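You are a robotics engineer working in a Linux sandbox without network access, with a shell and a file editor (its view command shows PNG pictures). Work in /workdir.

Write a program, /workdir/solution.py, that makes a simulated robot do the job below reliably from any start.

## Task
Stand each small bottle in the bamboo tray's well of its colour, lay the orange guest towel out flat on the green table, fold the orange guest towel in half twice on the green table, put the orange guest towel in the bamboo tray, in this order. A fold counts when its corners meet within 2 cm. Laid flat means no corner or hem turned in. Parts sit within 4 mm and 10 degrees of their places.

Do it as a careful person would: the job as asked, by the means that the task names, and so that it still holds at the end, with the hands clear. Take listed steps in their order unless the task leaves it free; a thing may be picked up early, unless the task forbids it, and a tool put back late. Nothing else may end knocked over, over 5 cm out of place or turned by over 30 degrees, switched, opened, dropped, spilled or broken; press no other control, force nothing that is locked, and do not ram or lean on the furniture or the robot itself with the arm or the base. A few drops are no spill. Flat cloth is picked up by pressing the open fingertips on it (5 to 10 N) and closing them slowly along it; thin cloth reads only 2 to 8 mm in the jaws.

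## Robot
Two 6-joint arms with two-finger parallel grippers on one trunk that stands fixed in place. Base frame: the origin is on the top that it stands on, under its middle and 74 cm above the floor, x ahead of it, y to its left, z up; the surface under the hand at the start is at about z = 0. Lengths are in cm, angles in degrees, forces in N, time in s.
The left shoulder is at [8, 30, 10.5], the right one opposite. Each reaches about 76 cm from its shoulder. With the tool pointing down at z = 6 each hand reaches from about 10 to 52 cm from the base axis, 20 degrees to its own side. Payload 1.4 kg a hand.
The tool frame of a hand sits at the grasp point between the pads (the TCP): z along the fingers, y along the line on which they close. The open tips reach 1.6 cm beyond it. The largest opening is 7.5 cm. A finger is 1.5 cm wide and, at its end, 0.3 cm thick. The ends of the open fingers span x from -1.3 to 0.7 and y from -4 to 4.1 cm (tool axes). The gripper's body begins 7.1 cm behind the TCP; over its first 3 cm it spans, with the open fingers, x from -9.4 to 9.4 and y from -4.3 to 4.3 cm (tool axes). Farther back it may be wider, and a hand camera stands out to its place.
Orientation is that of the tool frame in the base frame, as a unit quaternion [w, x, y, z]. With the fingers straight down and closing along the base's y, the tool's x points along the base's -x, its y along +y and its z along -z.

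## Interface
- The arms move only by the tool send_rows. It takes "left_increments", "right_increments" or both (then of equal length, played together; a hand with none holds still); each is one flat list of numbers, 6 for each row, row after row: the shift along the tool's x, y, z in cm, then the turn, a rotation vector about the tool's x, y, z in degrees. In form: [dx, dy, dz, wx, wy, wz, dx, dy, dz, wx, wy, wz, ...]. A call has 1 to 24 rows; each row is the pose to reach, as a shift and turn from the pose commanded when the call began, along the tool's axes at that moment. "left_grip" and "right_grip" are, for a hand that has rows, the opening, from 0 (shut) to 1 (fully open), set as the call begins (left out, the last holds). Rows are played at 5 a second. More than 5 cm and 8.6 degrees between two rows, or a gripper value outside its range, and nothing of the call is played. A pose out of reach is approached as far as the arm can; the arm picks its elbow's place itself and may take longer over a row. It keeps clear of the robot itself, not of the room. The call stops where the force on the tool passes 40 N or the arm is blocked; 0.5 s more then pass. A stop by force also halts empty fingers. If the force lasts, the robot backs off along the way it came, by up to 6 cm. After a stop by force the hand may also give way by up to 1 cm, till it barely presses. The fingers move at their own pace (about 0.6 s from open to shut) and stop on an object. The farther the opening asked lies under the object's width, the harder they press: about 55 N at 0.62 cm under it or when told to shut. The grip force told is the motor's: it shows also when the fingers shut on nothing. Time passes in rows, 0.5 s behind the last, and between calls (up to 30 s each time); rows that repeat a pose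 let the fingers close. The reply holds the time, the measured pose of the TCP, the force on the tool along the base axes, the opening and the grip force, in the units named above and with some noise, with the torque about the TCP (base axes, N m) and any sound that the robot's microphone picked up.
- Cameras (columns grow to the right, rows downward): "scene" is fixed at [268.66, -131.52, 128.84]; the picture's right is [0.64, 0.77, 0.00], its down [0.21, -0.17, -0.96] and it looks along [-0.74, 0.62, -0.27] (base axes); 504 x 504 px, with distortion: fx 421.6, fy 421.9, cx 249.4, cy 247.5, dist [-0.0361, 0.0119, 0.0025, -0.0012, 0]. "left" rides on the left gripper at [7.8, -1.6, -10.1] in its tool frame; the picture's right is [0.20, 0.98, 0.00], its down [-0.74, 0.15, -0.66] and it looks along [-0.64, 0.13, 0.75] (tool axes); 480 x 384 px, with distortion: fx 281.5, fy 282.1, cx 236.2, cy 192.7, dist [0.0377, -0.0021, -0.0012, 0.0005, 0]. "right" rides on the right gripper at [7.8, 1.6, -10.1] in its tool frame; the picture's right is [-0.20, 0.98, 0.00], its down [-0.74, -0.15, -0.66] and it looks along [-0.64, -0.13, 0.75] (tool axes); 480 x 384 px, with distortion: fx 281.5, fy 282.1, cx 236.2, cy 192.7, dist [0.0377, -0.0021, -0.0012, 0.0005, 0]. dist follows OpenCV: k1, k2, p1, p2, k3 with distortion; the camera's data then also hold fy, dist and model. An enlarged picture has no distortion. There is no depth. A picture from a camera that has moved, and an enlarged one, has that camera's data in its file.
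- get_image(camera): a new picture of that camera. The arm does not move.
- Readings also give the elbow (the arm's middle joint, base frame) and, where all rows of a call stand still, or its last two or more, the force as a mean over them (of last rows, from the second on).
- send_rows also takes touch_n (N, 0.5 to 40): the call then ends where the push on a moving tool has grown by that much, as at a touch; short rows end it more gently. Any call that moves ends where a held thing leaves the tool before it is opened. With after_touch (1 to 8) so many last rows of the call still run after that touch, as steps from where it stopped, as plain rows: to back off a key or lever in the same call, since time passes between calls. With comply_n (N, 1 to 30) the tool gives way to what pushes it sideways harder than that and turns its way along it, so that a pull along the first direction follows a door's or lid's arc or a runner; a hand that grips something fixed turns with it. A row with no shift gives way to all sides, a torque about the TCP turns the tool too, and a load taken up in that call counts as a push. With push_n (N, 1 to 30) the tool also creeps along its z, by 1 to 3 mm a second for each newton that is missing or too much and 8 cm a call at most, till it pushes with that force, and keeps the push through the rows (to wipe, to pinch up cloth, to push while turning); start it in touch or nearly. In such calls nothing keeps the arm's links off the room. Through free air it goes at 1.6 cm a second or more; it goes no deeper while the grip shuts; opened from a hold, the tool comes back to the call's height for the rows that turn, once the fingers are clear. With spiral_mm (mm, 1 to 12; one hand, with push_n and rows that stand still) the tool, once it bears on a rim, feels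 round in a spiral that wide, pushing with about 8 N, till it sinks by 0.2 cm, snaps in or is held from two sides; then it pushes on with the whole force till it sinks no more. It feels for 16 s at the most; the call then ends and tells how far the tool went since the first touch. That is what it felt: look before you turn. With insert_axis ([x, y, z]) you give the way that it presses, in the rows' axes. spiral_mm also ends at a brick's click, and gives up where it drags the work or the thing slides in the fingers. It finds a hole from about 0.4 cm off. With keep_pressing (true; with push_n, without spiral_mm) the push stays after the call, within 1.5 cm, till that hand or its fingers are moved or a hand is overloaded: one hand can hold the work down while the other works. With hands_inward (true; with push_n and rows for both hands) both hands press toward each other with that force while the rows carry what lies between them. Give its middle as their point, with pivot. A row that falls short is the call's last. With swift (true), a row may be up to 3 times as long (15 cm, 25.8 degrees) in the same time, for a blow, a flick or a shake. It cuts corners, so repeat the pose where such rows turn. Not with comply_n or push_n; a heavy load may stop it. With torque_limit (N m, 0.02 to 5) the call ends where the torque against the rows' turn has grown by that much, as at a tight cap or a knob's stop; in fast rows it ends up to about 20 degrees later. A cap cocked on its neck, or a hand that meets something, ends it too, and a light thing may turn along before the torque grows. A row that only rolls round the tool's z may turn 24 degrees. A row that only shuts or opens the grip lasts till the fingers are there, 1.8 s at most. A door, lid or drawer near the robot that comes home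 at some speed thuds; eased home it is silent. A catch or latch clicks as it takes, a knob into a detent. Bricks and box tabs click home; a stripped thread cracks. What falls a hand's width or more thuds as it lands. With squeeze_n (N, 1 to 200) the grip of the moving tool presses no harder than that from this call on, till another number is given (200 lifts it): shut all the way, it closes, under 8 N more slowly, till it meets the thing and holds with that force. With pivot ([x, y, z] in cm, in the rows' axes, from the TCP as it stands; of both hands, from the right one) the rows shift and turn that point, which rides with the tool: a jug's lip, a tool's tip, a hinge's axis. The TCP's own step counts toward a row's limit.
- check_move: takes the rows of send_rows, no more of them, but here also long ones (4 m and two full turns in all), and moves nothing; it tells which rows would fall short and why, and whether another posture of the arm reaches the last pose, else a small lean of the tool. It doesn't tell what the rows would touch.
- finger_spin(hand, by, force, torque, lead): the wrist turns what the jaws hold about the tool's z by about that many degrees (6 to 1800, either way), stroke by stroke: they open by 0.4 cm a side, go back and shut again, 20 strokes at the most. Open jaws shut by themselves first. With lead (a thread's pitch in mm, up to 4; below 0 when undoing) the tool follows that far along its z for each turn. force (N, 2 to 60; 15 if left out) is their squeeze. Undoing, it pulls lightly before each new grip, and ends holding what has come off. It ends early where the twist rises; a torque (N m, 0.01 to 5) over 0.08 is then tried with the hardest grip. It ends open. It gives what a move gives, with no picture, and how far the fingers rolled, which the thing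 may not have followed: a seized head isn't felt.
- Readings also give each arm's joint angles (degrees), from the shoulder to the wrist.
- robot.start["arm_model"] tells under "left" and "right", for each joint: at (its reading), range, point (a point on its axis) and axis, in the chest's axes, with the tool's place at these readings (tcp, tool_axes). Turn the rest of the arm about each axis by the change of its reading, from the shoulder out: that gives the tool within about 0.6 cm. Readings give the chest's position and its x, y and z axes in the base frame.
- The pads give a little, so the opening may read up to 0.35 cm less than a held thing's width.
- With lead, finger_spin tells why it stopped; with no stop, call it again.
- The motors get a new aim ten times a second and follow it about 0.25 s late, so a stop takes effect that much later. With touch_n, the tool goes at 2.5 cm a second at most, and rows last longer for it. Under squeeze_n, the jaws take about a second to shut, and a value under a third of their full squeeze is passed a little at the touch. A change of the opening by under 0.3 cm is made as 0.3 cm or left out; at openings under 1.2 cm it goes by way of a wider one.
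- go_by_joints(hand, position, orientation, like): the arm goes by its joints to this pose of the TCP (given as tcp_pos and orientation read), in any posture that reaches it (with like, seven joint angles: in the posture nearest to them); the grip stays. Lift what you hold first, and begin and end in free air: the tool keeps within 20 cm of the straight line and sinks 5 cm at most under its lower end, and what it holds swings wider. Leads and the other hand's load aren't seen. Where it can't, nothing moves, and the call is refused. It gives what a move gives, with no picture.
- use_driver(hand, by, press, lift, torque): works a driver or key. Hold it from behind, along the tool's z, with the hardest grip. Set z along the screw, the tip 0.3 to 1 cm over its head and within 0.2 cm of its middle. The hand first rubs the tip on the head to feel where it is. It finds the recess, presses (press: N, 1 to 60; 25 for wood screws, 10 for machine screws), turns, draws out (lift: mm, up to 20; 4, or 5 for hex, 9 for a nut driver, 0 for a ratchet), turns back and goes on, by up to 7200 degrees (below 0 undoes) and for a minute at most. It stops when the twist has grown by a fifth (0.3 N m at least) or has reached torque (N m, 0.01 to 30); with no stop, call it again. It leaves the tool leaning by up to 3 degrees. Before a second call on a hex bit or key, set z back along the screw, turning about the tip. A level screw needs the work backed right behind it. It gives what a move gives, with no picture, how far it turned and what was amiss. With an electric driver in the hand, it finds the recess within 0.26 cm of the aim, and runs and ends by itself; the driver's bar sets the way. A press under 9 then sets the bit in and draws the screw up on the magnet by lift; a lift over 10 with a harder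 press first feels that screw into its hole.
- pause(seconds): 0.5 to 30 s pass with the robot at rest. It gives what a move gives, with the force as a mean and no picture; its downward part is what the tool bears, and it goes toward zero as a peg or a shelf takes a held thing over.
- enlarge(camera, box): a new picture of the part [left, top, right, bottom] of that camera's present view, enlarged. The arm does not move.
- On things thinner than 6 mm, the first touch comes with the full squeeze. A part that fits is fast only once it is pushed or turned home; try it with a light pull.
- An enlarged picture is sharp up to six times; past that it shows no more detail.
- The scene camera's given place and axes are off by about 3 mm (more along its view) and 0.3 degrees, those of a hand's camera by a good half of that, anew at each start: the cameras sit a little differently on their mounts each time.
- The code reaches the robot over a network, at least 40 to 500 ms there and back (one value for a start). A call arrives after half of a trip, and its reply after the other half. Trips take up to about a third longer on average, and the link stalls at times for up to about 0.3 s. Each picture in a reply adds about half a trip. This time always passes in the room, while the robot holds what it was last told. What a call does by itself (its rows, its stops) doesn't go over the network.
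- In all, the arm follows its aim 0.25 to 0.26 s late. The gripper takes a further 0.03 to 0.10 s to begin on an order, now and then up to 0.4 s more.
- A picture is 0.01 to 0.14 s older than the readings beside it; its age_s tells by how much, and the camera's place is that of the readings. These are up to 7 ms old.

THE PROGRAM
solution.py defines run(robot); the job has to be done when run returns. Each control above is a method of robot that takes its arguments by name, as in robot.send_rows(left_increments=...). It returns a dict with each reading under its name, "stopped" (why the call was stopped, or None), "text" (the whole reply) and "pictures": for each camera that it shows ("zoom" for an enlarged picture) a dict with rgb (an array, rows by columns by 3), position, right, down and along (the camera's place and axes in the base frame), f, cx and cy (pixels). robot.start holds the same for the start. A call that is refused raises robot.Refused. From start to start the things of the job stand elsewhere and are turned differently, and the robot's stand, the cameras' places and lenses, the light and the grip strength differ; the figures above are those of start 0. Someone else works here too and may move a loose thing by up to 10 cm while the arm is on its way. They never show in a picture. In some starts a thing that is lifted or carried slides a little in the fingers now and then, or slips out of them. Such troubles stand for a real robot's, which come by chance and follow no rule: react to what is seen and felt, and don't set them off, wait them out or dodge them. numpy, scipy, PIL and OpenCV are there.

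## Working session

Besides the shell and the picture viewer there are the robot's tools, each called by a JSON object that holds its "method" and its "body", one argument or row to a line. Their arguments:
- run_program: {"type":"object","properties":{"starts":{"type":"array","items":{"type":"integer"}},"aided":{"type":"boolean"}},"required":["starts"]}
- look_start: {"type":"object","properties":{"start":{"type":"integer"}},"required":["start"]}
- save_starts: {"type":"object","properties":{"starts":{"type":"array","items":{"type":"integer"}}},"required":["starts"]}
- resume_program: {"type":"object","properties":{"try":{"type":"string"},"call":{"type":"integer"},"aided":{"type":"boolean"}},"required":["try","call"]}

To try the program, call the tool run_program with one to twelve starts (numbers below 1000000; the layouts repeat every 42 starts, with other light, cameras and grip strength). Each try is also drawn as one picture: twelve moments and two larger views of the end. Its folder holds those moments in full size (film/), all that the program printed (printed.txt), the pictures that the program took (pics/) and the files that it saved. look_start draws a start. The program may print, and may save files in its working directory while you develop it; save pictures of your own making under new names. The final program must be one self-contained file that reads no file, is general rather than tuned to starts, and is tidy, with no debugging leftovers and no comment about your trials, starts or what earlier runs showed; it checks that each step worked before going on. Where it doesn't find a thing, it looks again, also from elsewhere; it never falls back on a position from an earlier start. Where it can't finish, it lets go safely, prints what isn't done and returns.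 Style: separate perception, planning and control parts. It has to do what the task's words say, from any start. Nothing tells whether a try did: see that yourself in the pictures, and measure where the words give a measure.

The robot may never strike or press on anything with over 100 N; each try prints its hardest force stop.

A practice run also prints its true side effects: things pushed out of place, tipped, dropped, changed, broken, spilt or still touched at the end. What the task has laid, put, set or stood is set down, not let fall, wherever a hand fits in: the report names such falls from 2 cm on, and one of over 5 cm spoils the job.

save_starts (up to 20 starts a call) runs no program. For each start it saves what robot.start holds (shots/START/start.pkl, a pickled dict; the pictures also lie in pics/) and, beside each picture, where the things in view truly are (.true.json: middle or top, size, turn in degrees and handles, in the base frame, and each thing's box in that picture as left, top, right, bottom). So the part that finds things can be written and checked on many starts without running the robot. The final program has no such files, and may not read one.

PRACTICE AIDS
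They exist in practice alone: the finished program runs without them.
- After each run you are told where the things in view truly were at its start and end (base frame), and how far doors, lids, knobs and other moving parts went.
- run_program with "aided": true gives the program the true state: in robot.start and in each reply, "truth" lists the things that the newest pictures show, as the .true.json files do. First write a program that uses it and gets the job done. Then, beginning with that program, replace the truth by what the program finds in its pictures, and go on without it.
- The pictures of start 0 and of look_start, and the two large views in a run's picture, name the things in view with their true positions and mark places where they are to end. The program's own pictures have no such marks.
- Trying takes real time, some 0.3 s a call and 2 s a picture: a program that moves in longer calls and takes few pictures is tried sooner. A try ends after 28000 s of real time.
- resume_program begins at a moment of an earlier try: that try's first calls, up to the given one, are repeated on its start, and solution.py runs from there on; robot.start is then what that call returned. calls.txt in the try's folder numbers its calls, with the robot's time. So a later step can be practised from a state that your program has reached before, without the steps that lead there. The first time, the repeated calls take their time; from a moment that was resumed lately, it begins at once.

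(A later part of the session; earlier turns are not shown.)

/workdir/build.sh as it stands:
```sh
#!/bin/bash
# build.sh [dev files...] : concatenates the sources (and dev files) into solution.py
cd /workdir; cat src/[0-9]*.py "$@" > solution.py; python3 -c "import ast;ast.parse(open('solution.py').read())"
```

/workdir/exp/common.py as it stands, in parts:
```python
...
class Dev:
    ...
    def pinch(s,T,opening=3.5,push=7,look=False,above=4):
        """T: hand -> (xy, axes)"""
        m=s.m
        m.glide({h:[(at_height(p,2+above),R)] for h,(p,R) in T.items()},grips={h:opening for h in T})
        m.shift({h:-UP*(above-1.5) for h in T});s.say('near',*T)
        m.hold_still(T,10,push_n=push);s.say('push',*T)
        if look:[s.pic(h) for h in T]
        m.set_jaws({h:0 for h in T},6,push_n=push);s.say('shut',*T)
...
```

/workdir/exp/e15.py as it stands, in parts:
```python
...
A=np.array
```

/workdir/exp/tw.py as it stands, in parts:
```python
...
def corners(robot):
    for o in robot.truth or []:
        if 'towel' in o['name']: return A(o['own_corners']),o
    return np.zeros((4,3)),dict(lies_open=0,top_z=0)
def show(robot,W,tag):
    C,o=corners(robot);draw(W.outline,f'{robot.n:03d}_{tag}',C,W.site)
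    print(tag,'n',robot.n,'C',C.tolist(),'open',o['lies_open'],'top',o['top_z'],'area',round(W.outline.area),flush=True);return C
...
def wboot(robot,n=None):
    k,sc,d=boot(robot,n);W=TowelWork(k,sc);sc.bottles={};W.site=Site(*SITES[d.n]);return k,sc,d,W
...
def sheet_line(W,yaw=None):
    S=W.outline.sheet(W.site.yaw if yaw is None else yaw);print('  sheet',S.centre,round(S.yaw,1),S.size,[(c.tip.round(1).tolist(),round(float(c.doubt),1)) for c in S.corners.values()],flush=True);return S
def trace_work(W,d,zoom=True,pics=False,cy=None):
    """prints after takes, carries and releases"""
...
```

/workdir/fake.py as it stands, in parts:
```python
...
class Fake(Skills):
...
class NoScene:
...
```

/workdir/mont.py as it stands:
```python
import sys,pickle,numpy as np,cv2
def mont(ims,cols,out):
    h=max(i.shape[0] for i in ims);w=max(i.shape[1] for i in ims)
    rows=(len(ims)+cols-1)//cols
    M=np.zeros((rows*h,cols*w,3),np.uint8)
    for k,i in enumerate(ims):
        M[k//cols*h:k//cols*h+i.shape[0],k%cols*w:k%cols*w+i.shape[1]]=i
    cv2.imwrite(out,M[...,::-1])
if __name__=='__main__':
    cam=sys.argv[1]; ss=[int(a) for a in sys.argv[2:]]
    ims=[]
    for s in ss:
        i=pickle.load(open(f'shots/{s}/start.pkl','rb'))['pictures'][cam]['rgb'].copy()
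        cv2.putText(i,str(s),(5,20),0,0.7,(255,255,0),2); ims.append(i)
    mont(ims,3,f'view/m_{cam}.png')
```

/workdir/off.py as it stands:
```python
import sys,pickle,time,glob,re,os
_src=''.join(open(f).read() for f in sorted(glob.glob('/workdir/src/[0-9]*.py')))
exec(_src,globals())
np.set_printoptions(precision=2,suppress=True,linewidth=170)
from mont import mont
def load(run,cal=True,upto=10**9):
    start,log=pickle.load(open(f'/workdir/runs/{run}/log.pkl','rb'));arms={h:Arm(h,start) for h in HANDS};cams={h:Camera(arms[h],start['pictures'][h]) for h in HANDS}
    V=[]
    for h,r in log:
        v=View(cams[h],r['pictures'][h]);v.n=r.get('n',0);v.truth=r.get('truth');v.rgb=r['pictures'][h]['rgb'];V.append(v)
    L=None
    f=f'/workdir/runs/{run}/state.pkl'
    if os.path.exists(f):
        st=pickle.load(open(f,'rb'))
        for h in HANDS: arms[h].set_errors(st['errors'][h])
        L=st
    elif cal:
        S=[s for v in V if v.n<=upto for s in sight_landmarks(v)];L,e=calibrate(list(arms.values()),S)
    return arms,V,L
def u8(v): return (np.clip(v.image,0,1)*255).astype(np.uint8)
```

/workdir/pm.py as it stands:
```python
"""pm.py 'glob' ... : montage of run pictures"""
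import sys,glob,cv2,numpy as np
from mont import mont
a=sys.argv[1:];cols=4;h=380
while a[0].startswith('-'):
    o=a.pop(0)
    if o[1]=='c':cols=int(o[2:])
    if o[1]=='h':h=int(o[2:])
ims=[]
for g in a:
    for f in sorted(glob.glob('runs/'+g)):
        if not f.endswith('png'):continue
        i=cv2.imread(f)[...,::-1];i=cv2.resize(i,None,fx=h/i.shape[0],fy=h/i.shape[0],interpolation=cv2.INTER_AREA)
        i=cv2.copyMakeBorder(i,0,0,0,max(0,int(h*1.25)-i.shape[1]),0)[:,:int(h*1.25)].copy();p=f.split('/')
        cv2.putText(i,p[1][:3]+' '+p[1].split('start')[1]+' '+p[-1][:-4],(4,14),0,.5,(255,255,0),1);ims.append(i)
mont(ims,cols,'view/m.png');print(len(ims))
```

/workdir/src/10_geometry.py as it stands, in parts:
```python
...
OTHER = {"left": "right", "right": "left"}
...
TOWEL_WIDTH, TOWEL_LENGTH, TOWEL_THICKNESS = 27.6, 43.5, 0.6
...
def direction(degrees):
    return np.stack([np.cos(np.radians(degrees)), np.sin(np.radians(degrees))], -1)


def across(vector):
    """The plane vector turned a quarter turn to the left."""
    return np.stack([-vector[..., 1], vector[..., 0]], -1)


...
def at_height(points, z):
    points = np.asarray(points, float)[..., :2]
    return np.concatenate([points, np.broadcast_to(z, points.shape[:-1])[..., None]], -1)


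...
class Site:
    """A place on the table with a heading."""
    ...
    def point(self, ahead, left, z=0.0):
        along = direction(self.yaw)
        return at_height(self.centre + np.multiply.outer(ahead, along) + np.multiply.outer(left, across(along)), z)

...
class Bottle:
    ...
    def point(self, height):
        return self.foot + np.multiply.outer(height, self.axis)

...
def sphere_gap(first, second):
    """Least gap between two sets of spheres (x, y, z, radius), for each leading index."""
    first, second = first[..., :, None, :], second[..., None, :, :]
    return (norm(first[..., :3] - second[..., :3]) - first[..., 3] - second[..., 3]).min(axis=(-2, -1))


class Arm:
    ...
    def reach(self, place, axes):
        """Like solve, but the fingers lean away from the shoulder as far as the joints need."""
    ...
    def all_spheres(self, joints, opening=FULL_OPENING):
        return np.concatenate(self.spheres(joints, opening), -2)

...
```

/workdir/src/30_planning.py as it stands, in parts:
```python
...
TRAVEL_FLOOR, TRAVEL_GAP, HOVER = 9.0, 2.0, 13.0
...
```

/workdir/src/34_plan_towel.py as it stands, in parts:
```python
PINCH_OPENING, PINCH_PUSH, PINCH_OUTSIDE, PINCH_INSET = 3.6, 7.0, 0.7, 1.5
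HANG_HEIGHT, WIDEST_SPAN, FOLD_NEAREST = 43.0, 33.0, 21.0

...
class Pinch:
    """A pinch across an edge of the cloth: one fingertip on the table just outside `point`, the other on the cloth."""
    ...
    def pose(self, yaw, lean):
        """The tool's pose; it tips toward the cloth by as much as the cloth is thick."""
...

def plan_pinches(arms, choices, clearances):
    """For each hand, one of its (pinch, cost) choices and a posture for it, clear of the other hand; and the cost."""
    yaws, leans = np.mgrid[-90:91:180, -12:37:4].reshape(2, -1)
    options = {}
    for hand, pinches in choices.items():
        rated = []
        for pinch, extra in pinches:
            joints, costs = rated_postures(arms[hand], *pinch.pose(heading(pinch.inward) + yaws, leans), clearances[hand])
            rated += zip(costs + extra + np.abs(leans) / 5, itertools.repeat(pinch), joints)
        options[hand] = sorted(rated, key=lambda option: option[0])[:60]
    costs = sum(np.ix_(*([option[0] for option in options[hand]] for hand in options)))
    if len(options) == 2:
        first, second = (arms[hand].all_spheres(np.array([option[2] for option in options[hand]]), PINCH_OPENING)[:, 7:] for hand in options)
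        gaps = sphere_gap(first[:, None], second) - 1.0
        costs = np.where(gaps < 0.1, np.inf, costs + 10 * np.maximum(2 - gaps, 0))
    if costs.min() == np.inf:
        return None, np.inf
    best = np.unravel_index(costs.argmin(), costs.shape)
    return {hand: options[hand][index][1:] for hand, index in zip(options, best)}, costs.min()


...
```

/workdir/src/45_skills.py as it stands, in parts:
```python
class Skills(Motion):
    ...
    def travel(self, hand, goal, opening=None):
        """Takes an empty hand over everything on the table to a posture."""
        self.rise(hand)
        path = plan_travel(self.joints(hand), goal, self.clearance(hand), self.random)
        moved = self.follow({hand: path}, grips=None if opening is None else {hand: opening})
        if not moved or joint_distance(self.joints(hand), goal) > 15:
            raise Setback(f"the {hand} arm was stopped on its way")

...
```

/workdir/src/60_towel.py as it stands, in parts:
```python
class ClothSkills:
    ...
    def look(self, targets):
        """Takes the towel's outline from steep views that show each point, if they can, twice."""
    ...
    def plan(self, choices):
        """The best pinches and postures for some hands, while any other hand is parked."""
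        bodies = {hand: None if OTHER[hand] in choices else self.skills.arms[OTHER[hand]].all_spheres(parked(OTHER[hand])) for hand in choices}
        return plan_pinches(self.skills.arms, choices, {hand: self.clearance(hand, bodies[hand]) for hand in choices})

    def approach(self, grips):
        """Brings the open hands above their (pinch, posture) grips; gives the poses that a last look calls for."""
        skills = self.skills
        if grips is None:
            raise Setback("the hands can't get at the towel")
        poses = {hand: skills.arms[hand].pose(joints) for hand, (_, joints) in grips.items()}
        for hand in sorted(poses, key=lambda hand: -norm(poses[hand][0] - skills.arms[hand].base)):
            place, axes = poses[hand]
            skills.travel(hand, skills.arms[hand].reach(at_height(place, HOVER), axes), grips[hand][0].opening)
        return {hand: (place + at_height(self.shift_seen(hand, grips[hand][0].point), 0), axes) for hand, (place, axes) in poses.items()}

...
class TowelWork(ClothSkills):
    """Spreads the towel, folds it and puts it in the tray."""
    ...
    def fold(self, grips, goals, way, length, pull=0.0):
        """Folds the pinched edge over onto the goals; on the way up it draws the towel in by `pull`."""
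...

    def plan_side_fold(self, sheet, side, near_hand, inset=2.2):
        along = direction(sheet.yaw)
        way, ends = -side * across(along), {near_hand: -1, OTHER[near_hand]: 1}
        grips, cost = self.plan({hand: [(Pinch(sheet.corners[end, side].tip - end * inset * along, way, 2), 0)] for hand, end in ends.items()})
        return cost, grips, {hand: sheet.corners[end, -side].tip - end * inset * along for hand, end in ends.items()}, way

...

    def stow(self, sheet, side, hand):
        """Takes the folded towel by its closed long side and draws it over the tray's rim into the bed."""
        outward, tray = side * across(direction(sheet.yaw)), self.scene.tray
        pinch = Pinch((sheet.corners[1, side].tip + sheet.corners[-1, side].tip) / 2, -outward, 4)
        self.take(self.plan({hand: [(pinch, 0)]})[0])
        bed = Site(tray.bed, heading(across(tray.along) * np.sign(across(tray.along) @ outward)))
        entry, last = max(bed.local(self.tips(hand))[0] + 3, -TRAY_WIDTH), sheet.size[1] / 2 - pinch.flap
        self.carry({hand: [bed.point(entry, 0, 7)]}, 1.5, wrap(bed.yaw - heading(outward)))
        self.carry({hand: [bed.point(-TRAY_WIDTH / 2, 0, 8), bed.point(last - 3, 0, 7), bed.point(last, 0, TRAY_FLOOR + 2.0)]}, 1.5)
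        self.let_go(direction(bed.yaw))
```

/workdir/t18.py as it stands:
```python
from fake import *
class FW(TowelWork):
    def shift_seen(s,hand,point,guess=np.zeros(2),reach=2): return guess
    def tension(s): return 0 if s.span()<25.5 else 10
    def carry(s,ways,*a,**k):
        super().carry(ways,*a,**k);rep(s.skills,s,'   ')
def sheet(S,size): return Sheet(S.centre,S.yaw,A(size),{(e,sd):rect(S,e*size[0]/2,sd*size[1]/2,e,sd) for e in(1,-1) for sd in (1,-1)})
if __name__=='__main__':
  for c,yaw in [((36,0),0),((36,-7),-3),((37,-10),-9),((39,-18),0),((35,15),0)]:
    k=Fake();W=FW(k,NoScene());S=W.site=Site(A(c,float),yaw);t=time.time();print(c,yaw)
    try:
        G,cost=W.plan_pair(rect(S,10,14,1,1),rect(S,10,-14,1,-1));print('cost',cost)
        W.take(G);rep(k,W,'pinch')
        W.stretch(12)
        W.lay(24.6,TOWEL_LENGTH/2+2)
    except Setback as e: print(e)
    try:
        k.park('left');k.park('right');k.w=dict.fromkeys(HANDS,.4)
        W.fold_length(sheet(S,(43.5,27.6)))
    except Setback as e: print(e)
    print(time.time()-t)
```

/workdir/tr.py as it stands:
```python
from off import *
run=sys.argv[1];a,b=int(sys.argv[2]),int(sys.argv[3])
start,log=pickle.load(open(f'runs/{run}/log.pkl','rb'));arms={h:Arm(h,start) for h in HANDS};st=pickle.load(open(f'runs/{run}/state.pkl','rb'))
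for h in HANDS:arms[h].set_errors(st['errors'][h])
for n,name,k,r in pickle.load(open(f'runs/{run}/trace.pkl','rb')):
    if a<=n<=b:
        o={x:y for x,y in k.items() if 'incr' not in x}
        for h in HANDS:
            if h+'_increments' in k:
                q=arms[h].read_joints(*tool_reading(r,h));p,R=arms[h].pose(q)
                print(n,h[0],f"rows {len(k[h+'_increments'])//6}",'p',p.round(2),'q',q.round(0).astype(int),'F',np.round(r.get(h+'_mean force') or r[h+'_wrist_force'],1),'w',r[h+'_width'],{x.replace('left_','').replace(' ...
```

View /workdir/view/m.png

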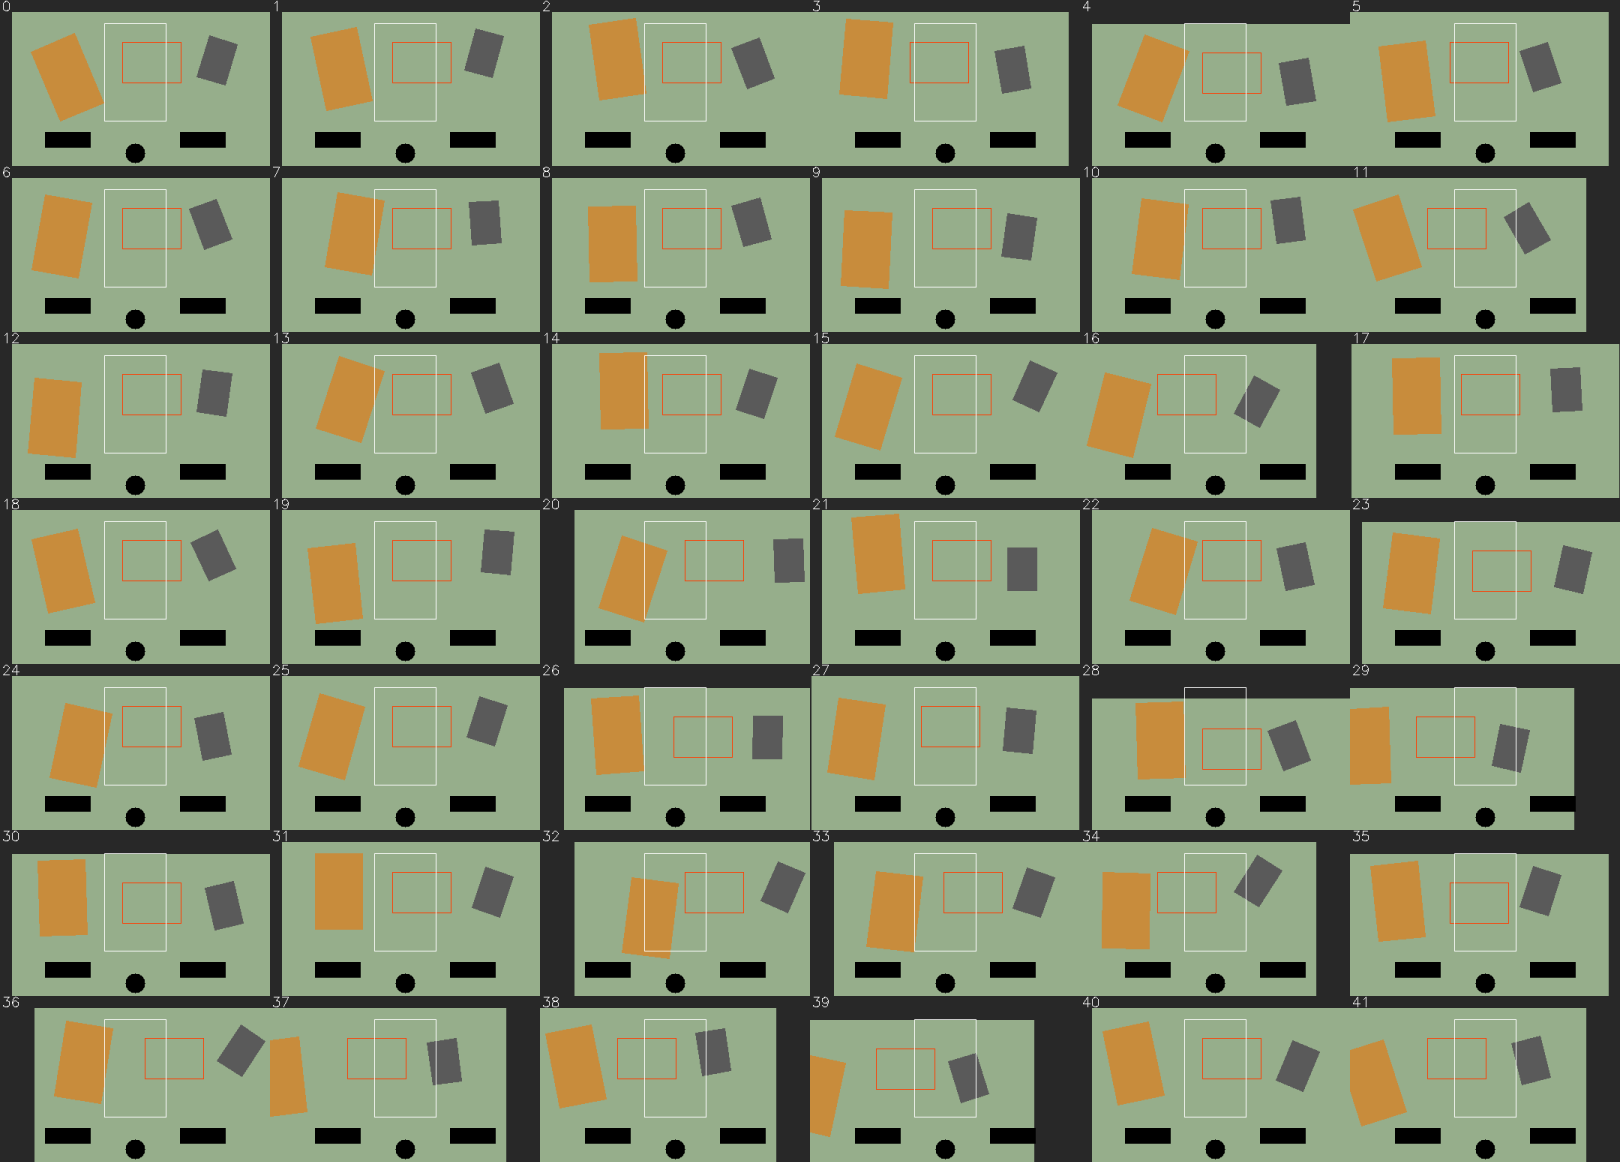

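```bash
cd /workdir; cat lay.py
```

```text
import json,glob,numpy as np,cv2
def layout(s):
    T=[]
    for c in ('scene','left','right'): T+=json.load(open(f'/workdir/shots/{s}/pics/000_{c}.true.json'))['things']
    g=lambda n,k='centre':next((o for o in T if o['name']==n and k in o),None)
    tw=g('orange guest towel');
    return dict(table=np.array(tw['centre'][:2])-[12.5,-2.4],bam=g('bamboo tray'),grey=g('small grey tray'),towel=tw,bottles={o['name']:o for o in T if 'bottle' in o['name']})
def rect(c,w,l,yaw):
    a=np.radians(yaw);u=np.array([np.cos(a),np.sin(a)]);v=np.array([-u[1],u[0]]);c=np.array(c[:2])
    return np.array([c+u*w/2*i+v*l/2*j for i,j in((-1,-1),(1,-1),(1,1),(-1,1))])
if __name__=='__main__':
    from scipy import ndimage
    ims=[]
    for s in range(42):
        L=layout(s);k=2.5
        px=lambda P:np.round(np.c_[(85-np.array(P)[:,1])*k,(66-np.array(P)[:,0])*k]).astype(np.int32)
        im=np.full((int(82*k),int(165*k),3),40,np.uint8)
        cv2.fillPoly(im,[px(rect(L['table'],69,119,0))],(139,174,150))
        for o,col in((L['bam'],(60,140,200)),(L['grey'],(90,90,90))):
            if o: cv2.fillPoly(im,[px(rect(o['centre'],*o['size'][:2],o['yaw']))],col)
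        for y in(30,-30): cv2.fillPoly(im,[px(rect((6,y),7,20,0))],(0,0,0))
        cv2.circle(im,tuple(px([[0,0]])[0]),int(4.5*k),(0,0,0),-1)
        free=(im==(139,174,150)).all(2);D=ndimage.distance_transform_edt(free)/k
        best={}
        for yaw in range(-90,90,5):
            K=np.zeros((141,141),np.uint8);P=rect((0,0),44.4,30,yaw);cv2.fillPoly(K,[np.round(np.c_[70-P[:,1]*k,70-P[:,0]*k]).astype(np.int32)],1)
            E=cv2.erode(D.astype(np.float32),K,borderValue=0);
            yy=85-np.arange(E.shape[1])/k;E[:,np.abs(yy)>28]=0
            i=np.unravel_index(E.argmax(),E.shape);best[yaw]=(E[i],66-i[0]/k,85-i[1]/k)
        y=max(best,key=lambda y:best[y][0]);
        cv2.polylines(im,[px(rect(best[y][1:],44.4,30,y))],True,(0,60,255),1);cv2.putText(im,f'{s} c{best[y][0]:.1f} y{y} c0 {best[0][0]:.1f} c90 {best[-90][0]:.1f}',(2,12),0,.45,(255,255,255),1);ims.append(im[...,::-1])
    from mont import mont
    mont([cv2.resize(i,None,fx=.8,fy=.8,interpolation=cv2.INTER_AREA) for i in ims],5,'view/m.png')
```

```bash
cd /workdir; python3 - <<'E'
p='src/34_plan_towel.py';s=open(p).read()
old=s[s.index("    if len(options) == 2:"):s.index("    if costs.min() == np.inf:")]
new='''    if len(options) == 2:
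        postures = {hand: np.array([option[2] for option in options[hand]]) for hand in options}
        for stage in (postures, {hand: hovering(arms[hand], joints) for hand, joints in postures.items()}):
            first, second = (arms[hand].all_spheres(joints, PINCH_OPENING)[:, 7:] for hand, joints in stage.items())
            gaps = sphere_gap(first[:, None], second) - 1.0
            costs = np.where(gaps < 0.1, np.inf, costs + 5 * np.maximum(2 - gaps, 0))
'''
s=s.replace(old,new)
s=s.replace('''def plan_pinches(''','''def hovering(arm, joints):
    place, axes = arm.pose(joints)
    return arm.reach(at_height(place, CLOTH_HOVER), axes)


def plan_pinches(''')
s=s.replace("HANG_HEIGHT, WIDEST_SPAN, FOLD_NEAREST = 43.0, 33.0, 21.0","CLOTH_HOVER, HANG_HEIGHT, WIDEST_SPAN, FOLD_NEAREST = 11.0, 43.0, 33.0, 20.0")
open(p,'w').write(s)
p='src/60_towel.py';s=open(p).read()
s=s.replace('''            place, axes = poses[hand]
            skills.travel(hand, skills.arms[hand].reach(at_height(place, HOVER), axes), grips[hand][0].opening)
''','''            pinch, joints = grips[hand]
            skills.travel(hand, hovering(skills.arms[hand], joints), pinch.opening)
''')
old=s[s.index("    def plan_side_fold"):s.index("    def stow")]
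new='''    def plan_side_fold(self, sheet, side, near_hand):
        """The cost, grips, goals and way of folding one side of the halved towel onto the other."""
        along = direction(sheet.yaw)
        way, ends = -side * across(along), {near_hand: -1, OTHER[near_hand]: 1}
        places = {edge: {hand: sheet.corners[end, edge].tip - end * PINCH_INSET * along for hand, end in ends.items()} for edge in (1, -1)}
        grips, cost = self.plan({hand: [(Pinch(place, way, 2), 0)] for hand, place in places[side].items()})
        return cost, grips, {hand: place - 0.7 * way for hand, place in places[-side].items()}, way

'''
s=s.replace(old,new)
open(p,'w').write(s)
E
cat > t23.py <<'E'
from t18 import *
class Q(FW):
    def carry(s,ways,*a,**k):
        TowelWork.carry(s,ways,*a,**k)
for yaw in (-10,0,10):
  for y0 in (-18,-8,-3,2,8,15):
    line=f'yaw {yaw} y {y0}:'
    for xn in (19,23):
      line+=f'  x{xn} '
      for sd,n in ((1,'left'),(1,'right'),(-1,'left'),(-1,'right')):
        k=Fake();W=Q(k,NoScene());S=sheet(Site(A([xn+10.6,y0]),yaw),(21.2,27.6))
        c,G,goals,way=W.plan_side_fold(S,sd,n);e=' '
        if c<99:
            try: W.fold(G,goals,way,TOWEL_WIDTH)
            except Setback as x: e='T' if 'arm' in str(x) else 'X'
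        line+=f'{c:4.0f}{e}'
    print(line,flush=True)
E
time python3 t23.py
```

```text
yaw -10 y -18:  x19   12   27  inf  inf   x23   16   28  inf  inf 
yaw -10 y -8:  x19   31   27   30  inf   x23   30   27   30  inf 
yaw -10 y -3:  x19   25   26   23  inf   x23  inf   25   30  inf 
yaw -10 y 2:  x19  inf  inf   16   27   x23  inf  inf   20   28 
yaw -10 y 8:  x19  inf  inf   14   27   x23  inf  inf   13   27 
yaw -10 y 15:  x19  inf  inf   10   27   x23  inf  inf   10   27 
yaw 0 y -18:  x19   19   17  inf  inf   x23   29   18  inf  inf 
yaw 0 y -8:  x19   30X  20  inf  inf   x23   31   28  inf  inf 
yaw 0 y -3:  x19   31   27   28  inf   x23   30X  27   28  inf 
yaw 0 y 2:  x19  inf   26   28   30X  x23  inf   26   28   29X
yaw 0 y 8:  x19  inf  inf   20   28   x23  inf  inf   29   29X
yaw 0 y 15:  x19  inf  inf   25   22   x23  inf  inf   19   21X
yaw 10 y -18:  x19   24X  10  inf  inf   x23   28   11  inf  inf 
yaw 10 y -8:  x19   28   14  inf  inf   x23   29   15  inf  inf 
yaw 10 y -3:  x19   29   16  inf  inf   x23   30   18  inf  inf 
yaw 10 y 2:  x19   34T  23   27   35   x23  inf   28X  27  inf 
yaw 10 y 8:  x19  inf   28   28   29   x23  inf   28   28   28 
yaw 10 y 15:  x19  inf  inf   28   15   x23  inf  inf   29   20X
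real	1m25.428s
user	1m23.468s
sys	0m2.116s
```

```bash
cd /workdir; cat > exp/e16.py <<'E'
@guarded
def run(robot):
    k,sc,d,W=wboot(robot,1);trace_work(W,d,pics=True,cy=0)
    o=W.look(W.site.point(*np.mgrid[-14:17:6,-16:17:8].reshape(2,-1)));show(robot,W,'fold1');S=sheet_line(W)
    cost,grips,goals,way=W.plan_side_fold(S,1,'right');print(cost,grips)
    W.fold(grips,goals,way,TOWEL_WIDTH)
    o=W.look(W.site.point(*np.mgrid[-14:17:6,-17:5:5].reshape(2,-1)));show(robot,W,'fold2');S=sheet_line(W);print(corners(robot)[1])
E
./build.sh exp/common.py exp/tw.py exp/e16.py; sed -n 268,284p runs/036_start1/calls.txt
```

```text
268 456.5 s send_rows
269 456.6 s enlarge
270 458.0 s send_rows
271 460.0 s send_rows
272 460.1 s enlarge
273 464.1 s send_rows
274 467.7 s send_rows
275 471.2 s send_rows
276 472.0 s send_rows
277 472.1 s get_image
278 474.1 s send_rows
279 474.9 s send_rows
280 475.0 s get_image
281 478.3 s send_rows
282 481.1 s send_rows
283 481.2 s get_image
284 483.4 s send_rows
```

{"method": "resume_program", "body": {
  "try": "036_start1",
  "call": 281,
  "aided": true
}}

```text
start 1: the program ran to its end; ended at 542 s after 43 calls; force stops 0; side effects: none; picture: runs/039_start1/film.png
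truly, at the start (base frame, cm): bamboo tray middle [37.5, 28.3, 1.3], turned 102.0 degrees; small hand cream bottle middle [42.3, -31.2, 4.3], turned 75.0 degrees; small bath foam bottle middle [49.6, -39.6, 4.3], turned 75.0 degrees; small shower gel bottle middle [48.3, -32.8, 4.3], turned 75.0 degrees; small sun lotion bottle middle [37.7, -36.3, 4.3], turned 75.0 degrees; small pillow mist bottle middle [43.7, -38.0, 4.3], turned 75.0 degrees; orange guest towel middle [40.5, -7.4, 2.0], its own corners [[37.7, -16.3, 0.3], [45.3, -4.3, 0.3], [49.2, 0.9, 2.8], [32.4, -15.0, 0.3]], 27% lying open; green table top [28.0, -5.0, 0.0], turned 90.0 degrees; bamboo tray top [40.2, 28.8, 0.6], turned 102.0 degrees; small grey tray middle [44.5, -35.0, 0.7], turned 75.0 degrees
truly, at the end (base frame, cm): bamboo tray middle [37.5, 28.3, 1.3], turned 102.0 degrees; small hand cream bottle middle [42.3, -31.2, 4.3], turned 75.0 degrees; small bath foam bottle middle [49.6, -39.6, 4.3], turned 75.0 degrees; small shower gel bottle middle [48.3, -32.8, 4.3], turned 75.0 degrees; small sun lotion bottle middle [37.7, -36.3, 4.3], turned 75.0 degrees; small pillow mist bottle middle [43.7, -38.0, 4.3], turned 75.0 degrees; orange guest towel middle [35.7, -7.5, 1.4], its own corners [[47.0, -12.6, 0.9], [46.6, -12.5, 0.3], [45.2, -11.9, 2.2], [46.5, -14.1, 0.4]], 26% lying open; green table top [28.0, -5.0, 0.0], turned 90.0 degrees; bamboo tray top [40.2, 28.8, 0.6], turned 102.0 degrees; small grey tray middle [44.5, -35.0, 0.7], turned 75.0 degrees
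fold1 n 9 C [[46.7, -13.6, 1.0], [46.4, -13.4, 0.3], [41.9, 13.8, 0.3], [42.3, 12.8, 2.7]] open 0.49 top 2.7 area 619
  sheet [34.04 -0.62] 8.0 [21.01 28.85] [([42.2, 14.5], 0.6), ([46.7, -13.3], 1.4), ([21.4, 12.7], 2.7), ([25.8, -16.4], 0.7)]
60.135609518215105 {'right': (Pinch(point=array([22.89, 12.93]), inward=array([ 0.14, -0.99]), layers=2), array([ 75.82,  40.97,  75.97,  58.53, -38.21, -60.79])), 'left': (Pinch(point=array([40.74, 14.34]), inward=array([ 0.14, -0.99]), layers=2), array([-25.27,  15.91, 111.69,  30.08,   5.69,  35.81]))}
  shift [ 0.9 -1. ]
  shift [ 1.3 -0.5]
  shut 23 r [24.6  9.3  0.9] w0.4 l [42.4 11.   0.6] w0.66
  carry 27 r [26.3 -7.5  8.5] w0.4 l [43.7 -4.6  8.5] w0.4
    TOWEL [[46.6, -13.5, 1.0], [46.2, -13.3, 0.3], [43.3, -4.3, 8.8], [45.3, -3.8, 9.5]] top 10.6 open 0.29 edges [ 0.83 12.71  2.18 12.96]
  shift [0.1 0.1]
  shift [ 0.4 -0.9]
  carry 31 r [ 27.1 -12.8   2.7] w0.4 l [ 44.9 -11.2   2.8] w0.4
    TOWEL [[46.6, -13.6, 0.9], [46.2, -13.4, 0.3], [44.4, -10.9, 3.0], [46.3, -10.3, 3.9]] top 4.7 open 0.25 edges [0.75 4.1  2.19 4.47]
   open TOWEL [[47.0, -12.6, 0.9], [46.6, -12.5, 0.3], [45.2, -11.9, 2.2], [46.5, -14.1, 0.4]] top 4.3 open 0.26 edges [0.73 2.44 3.13 1.66]
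fold2 n 43 C [[47.0, -12.6, 0.9], [46.6, -12.5, 0.3], [45.2, -11.9, 2.2], [46.5, -14.1, 0.4]] open 0.26 top 4.3 area 327
  sheet [35.37 -7.45] 5.8 [21.31 15.27] [([45.4, 1.7], 2.0), ([46.5, -14.4], 2.2), ([23.8, -1.4], 1.3), ([25.7, -15.7], 1.2)]
{'name': 'orange guest towel', 'centre': [35.7, -7.5, 1.4], 'corners': [[44.5, 0.7, 0.8], [24.7, -3.3, 2.1], [26.3, -15.6, 2.0], [46.5, -14.1, 0.4]], 'top_z': 4.3, 'own_corners': [[47.0, -12.6, 0.9], [46.6, -12.5, 0.3], [45.2, -11.9, 2.2], [46.5, -14.1, 0.4]], 'lies_open': 0.26}
```

```bash
cd /workdir; ls runs/039_start1/pics/*.png | xargs -n1 basename | tr '\n' ' '; python3 pm.py -c4 -h330 '039_start1/pics/*_zoom.png' '039_start1/pics/o_*.png' '039_start1/pics/30[5-9]*t.png' '039_start1/pics/3[12]*t.png'; python3 tr.py 039_start1 14 38
```

```text
334_right.png 337_right.png 341_right.png 342_left.png 354_right.png 355_left.png 358_zoom.png 359_right.png 360_left.png 362_zoom.png 365_zoom.png 370_right.png 373_right.png o_009_fold1.png o_043_fold2.png 5
14 l rows 6 p [41.45 12.54  3.49] q [-25  18 105  35   6  36] F [-0.3  0.4  0.9] w 4.09  
14 r rows 6 p [22.85 10.63  3.26] q [ 74  38  76  60 -38 -59] F [-0.1  0.1  0.2] w 4.07  
15 l rows 3 p [41.29 12.68  2.83] q [-25  18 107  33   6  36] F [-0.4 -0.1  0.2] w 4.09  
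15 r rows 3 p [22.81 10.71  2.65] q [ 74  38  78  58 -38 -59] F [-0.1  0.9  1.1] w 4.07  Traceback (most recent call last):
  File "/workdir/tr.py", line 11, in <module>
    print(n,h[0],f"rows {len(k[h+'_increments'])//6}",'p',p.round(2),'q',q.round(0).astype(int),'F',np.round(r.get(h+'_mean force') or r[h+'_wrist_force'],1),'w',r[h+'_width'],{x.replace('left_','').replace('right_',''):round(y,2) for x,y in o.items()} or '',(r['stopped'] or '')[25:70])
                                                                                                                                                                                                                            ~~~~~^^^^^
TypeError: type list doesn't define __round__ method
```

View /workdir/view/m.png

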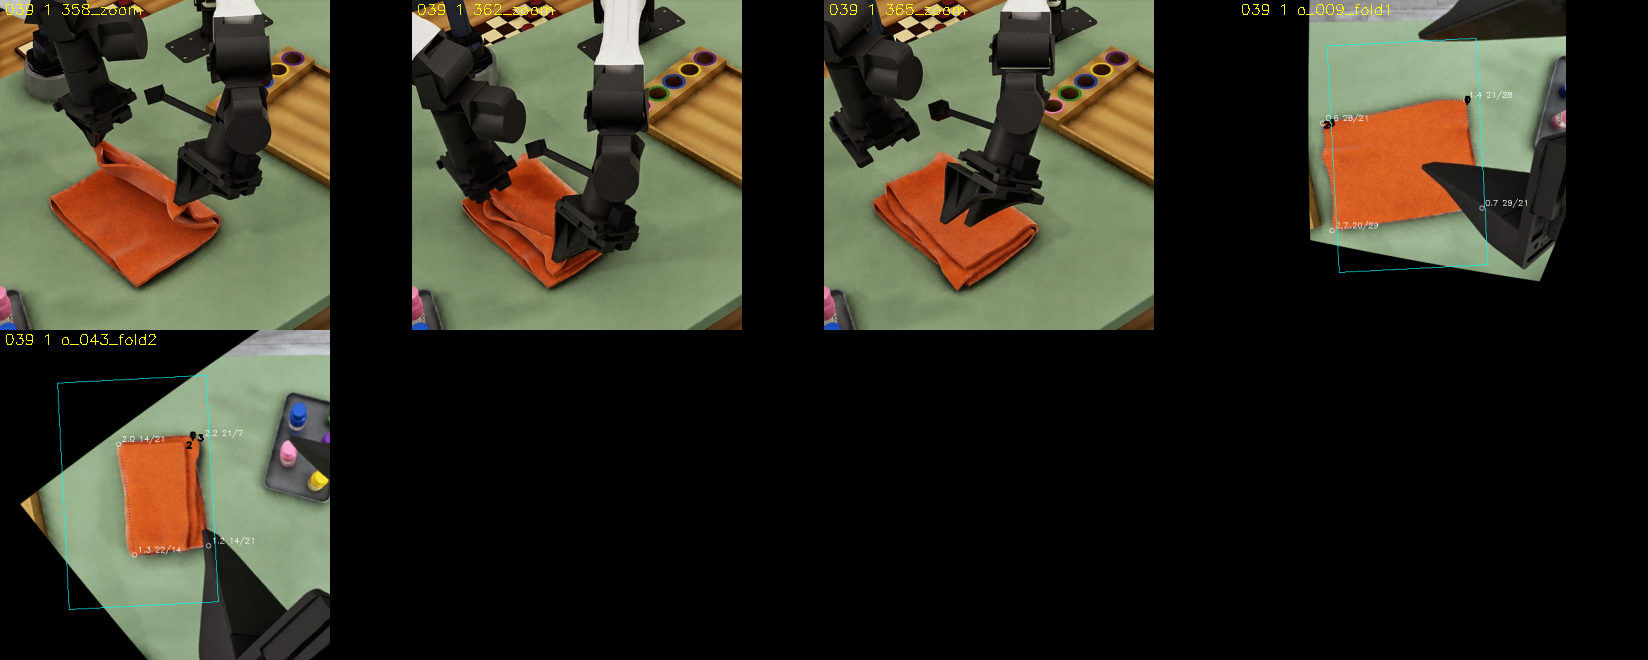

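```bash
cd /workdir; sed -i 's/round(y,2) for x,y/np.round(y,2).tolist() for x,y/' tr.py; python3 pm.py -c4 -h330 '036_start1/pics/31[58]_zoom.png' '039_start1/pics/33*t.png' '039_start1/pics/34*t.png' '039_start1/pics/35*t.png' '039_start1/pics/36*t.png' '039_start1/pics/37*t.png'; python3 tr.py 039_start1 15 38
```

```text
12
15 l rows 3 p [41.29 12.68  2.83] q [-25  18 107  33   6  36] F [-0.4 -0.1  0.2] w 4.09  
15 r rows 3 p [22.81 10.71  2.65] q [ 74  38  78  58 -38 -59] F [-0.1  0.9  1.1] w 4.07  
16 l rows 8 p [41.25 12.64  1.96] q [-25  18 109  31   6  36] F [-0.7  1.   5.9] w 4.07 {'push_n': 7.0, 'insert_axis': [0.46, 0.15, 0.87]} 
16 r rows 8 p [22.92 10.58  1.94] q [ 74  38  80  55 -38 -59] F [-1.7  0.6  5.3] w 4.07 {'push_n': 7.0, 'insert_axis': [0.46, 0.15, 0.87]} 
17 r rows 3 p [23.13 10.35  1.87] q [ 74  37  82  53 -38 -58] F [-2.4  2.3  8.8] w 3.08 {'grip': 0.41} 
18 r rows 3 p [23.39  9.82  1.99] q [ 74  36  84  52 -39 -57] F [-0.2  3.1  6.8] w 1.87 {'grip': 0.27} 
19 r rows 3 p [23.6   9.34  2.13] q [ 74  35  85  52 -40 -57] F [-2.2  1.9  8.4] w 0.4 {'grip': 0.0} 
20 l rows 3 p [41.47 12.13  1.94] q [-26  19 108  31   6  36] F [-0.8  2.4  5.8] w 3.08 {'grip': 0.41} 
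21 l rows 3 p [41.59 11.63  2.01] q [-27  19 107  31   7  37] F [0.9 1.6 7.7] w 1.87 {'grip': 0.27} 
22 l rows 3 p [41.77 11.18  2.02] q [-27  20 106  31   7  37] F [-4.   3.7  9.3] w 0.66 {'grip': 0.0} 
23 l rows 4 p [41.77 11.17  2.04] q [-27  20 106  31   7  37] F [-2.3  3.5  9. ] w 0.66 {'grip': 0.0} 
23 r rows 4 p [23.6   9.33  2.13] q [ 73  35  86  51 -40 -57] F [-1.7  2.   7.6] w 0.4 {'grip': 0.0} 
26 l rows 4 p [41.46 11.11  3.91] q [-27  18 103  36   7  38] F [-0.3  0.  -1.2] w 0.4  
26 r rows 4 p [23.43  9.    3.79] q [ 73  34  83  56 -38 -57] F [ 0.3 -0.6  0.1] w 0.4  
27 l rows 13 p [43.71 -3.92  9.92] q [-33  51  41  72 -19  46] F [-4.4  2.1 -2.1] w 0.4  
27 r rows 13 p [25.93 -7.61 10.07] q [ 44   5 105  61  -7 -38] F [-0.9 -0.9 -0.7] w 0.4  
31 l rows 8 p [ 44.74 -10.46   4.23] q [-38  58  42  57 -18  49] F [ 0.7 -0.8  0.7] w 0.4  
31 r rows 8 p [ 26.91 -13.05   4.24] q [ 29   5 120  49   4 -32] F [0.3 1.1 0.8] w 0.4  
33 l rows 3 p [ 45.04 -10.73   4.42] q [-38  59  41  56 -18  49] F [-0.6 -0.1  0.7] w 4.09 {'grip': 0.55} 
33 r rows 3 p [ 26.65 -13.12   4.19] q [ 29   5 120  50   4 -32] F [0.2 0.4 0.2] w 4.09 {'grip': 0.55} 
34 l rows 7 p [ 45.3  -12.26  12.77] q [-39  51  40  54 -18  50] F [-3.1  2.3 -1.5] w 4.09  
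34 r rows 7 p [ 26.72 -14.69  12.94] q [ 27   0 104  71   5 -30] F [-0.2 -0.3 -0.1] w 4.09  
36 l rows 18 p [28.1  39.77 18.49] q [25 -4 94 80  0  0] F [2.7 0.1 2.6] w 7.5 {'grip': 1.0} 
37 r rows 13 p [ 35.23 -13.55  22.8 ] q [  6  -4 104  60  37 -87] F [ 2.6 -0.7  2.3] w 7.5 {'grip': 1.0} 
38 r rows 1 p [ 35.24 -13.56  22.82] q [  6  -4 104  60  37 -87] F [1.2 0.3 0.2] w 7.5  
```

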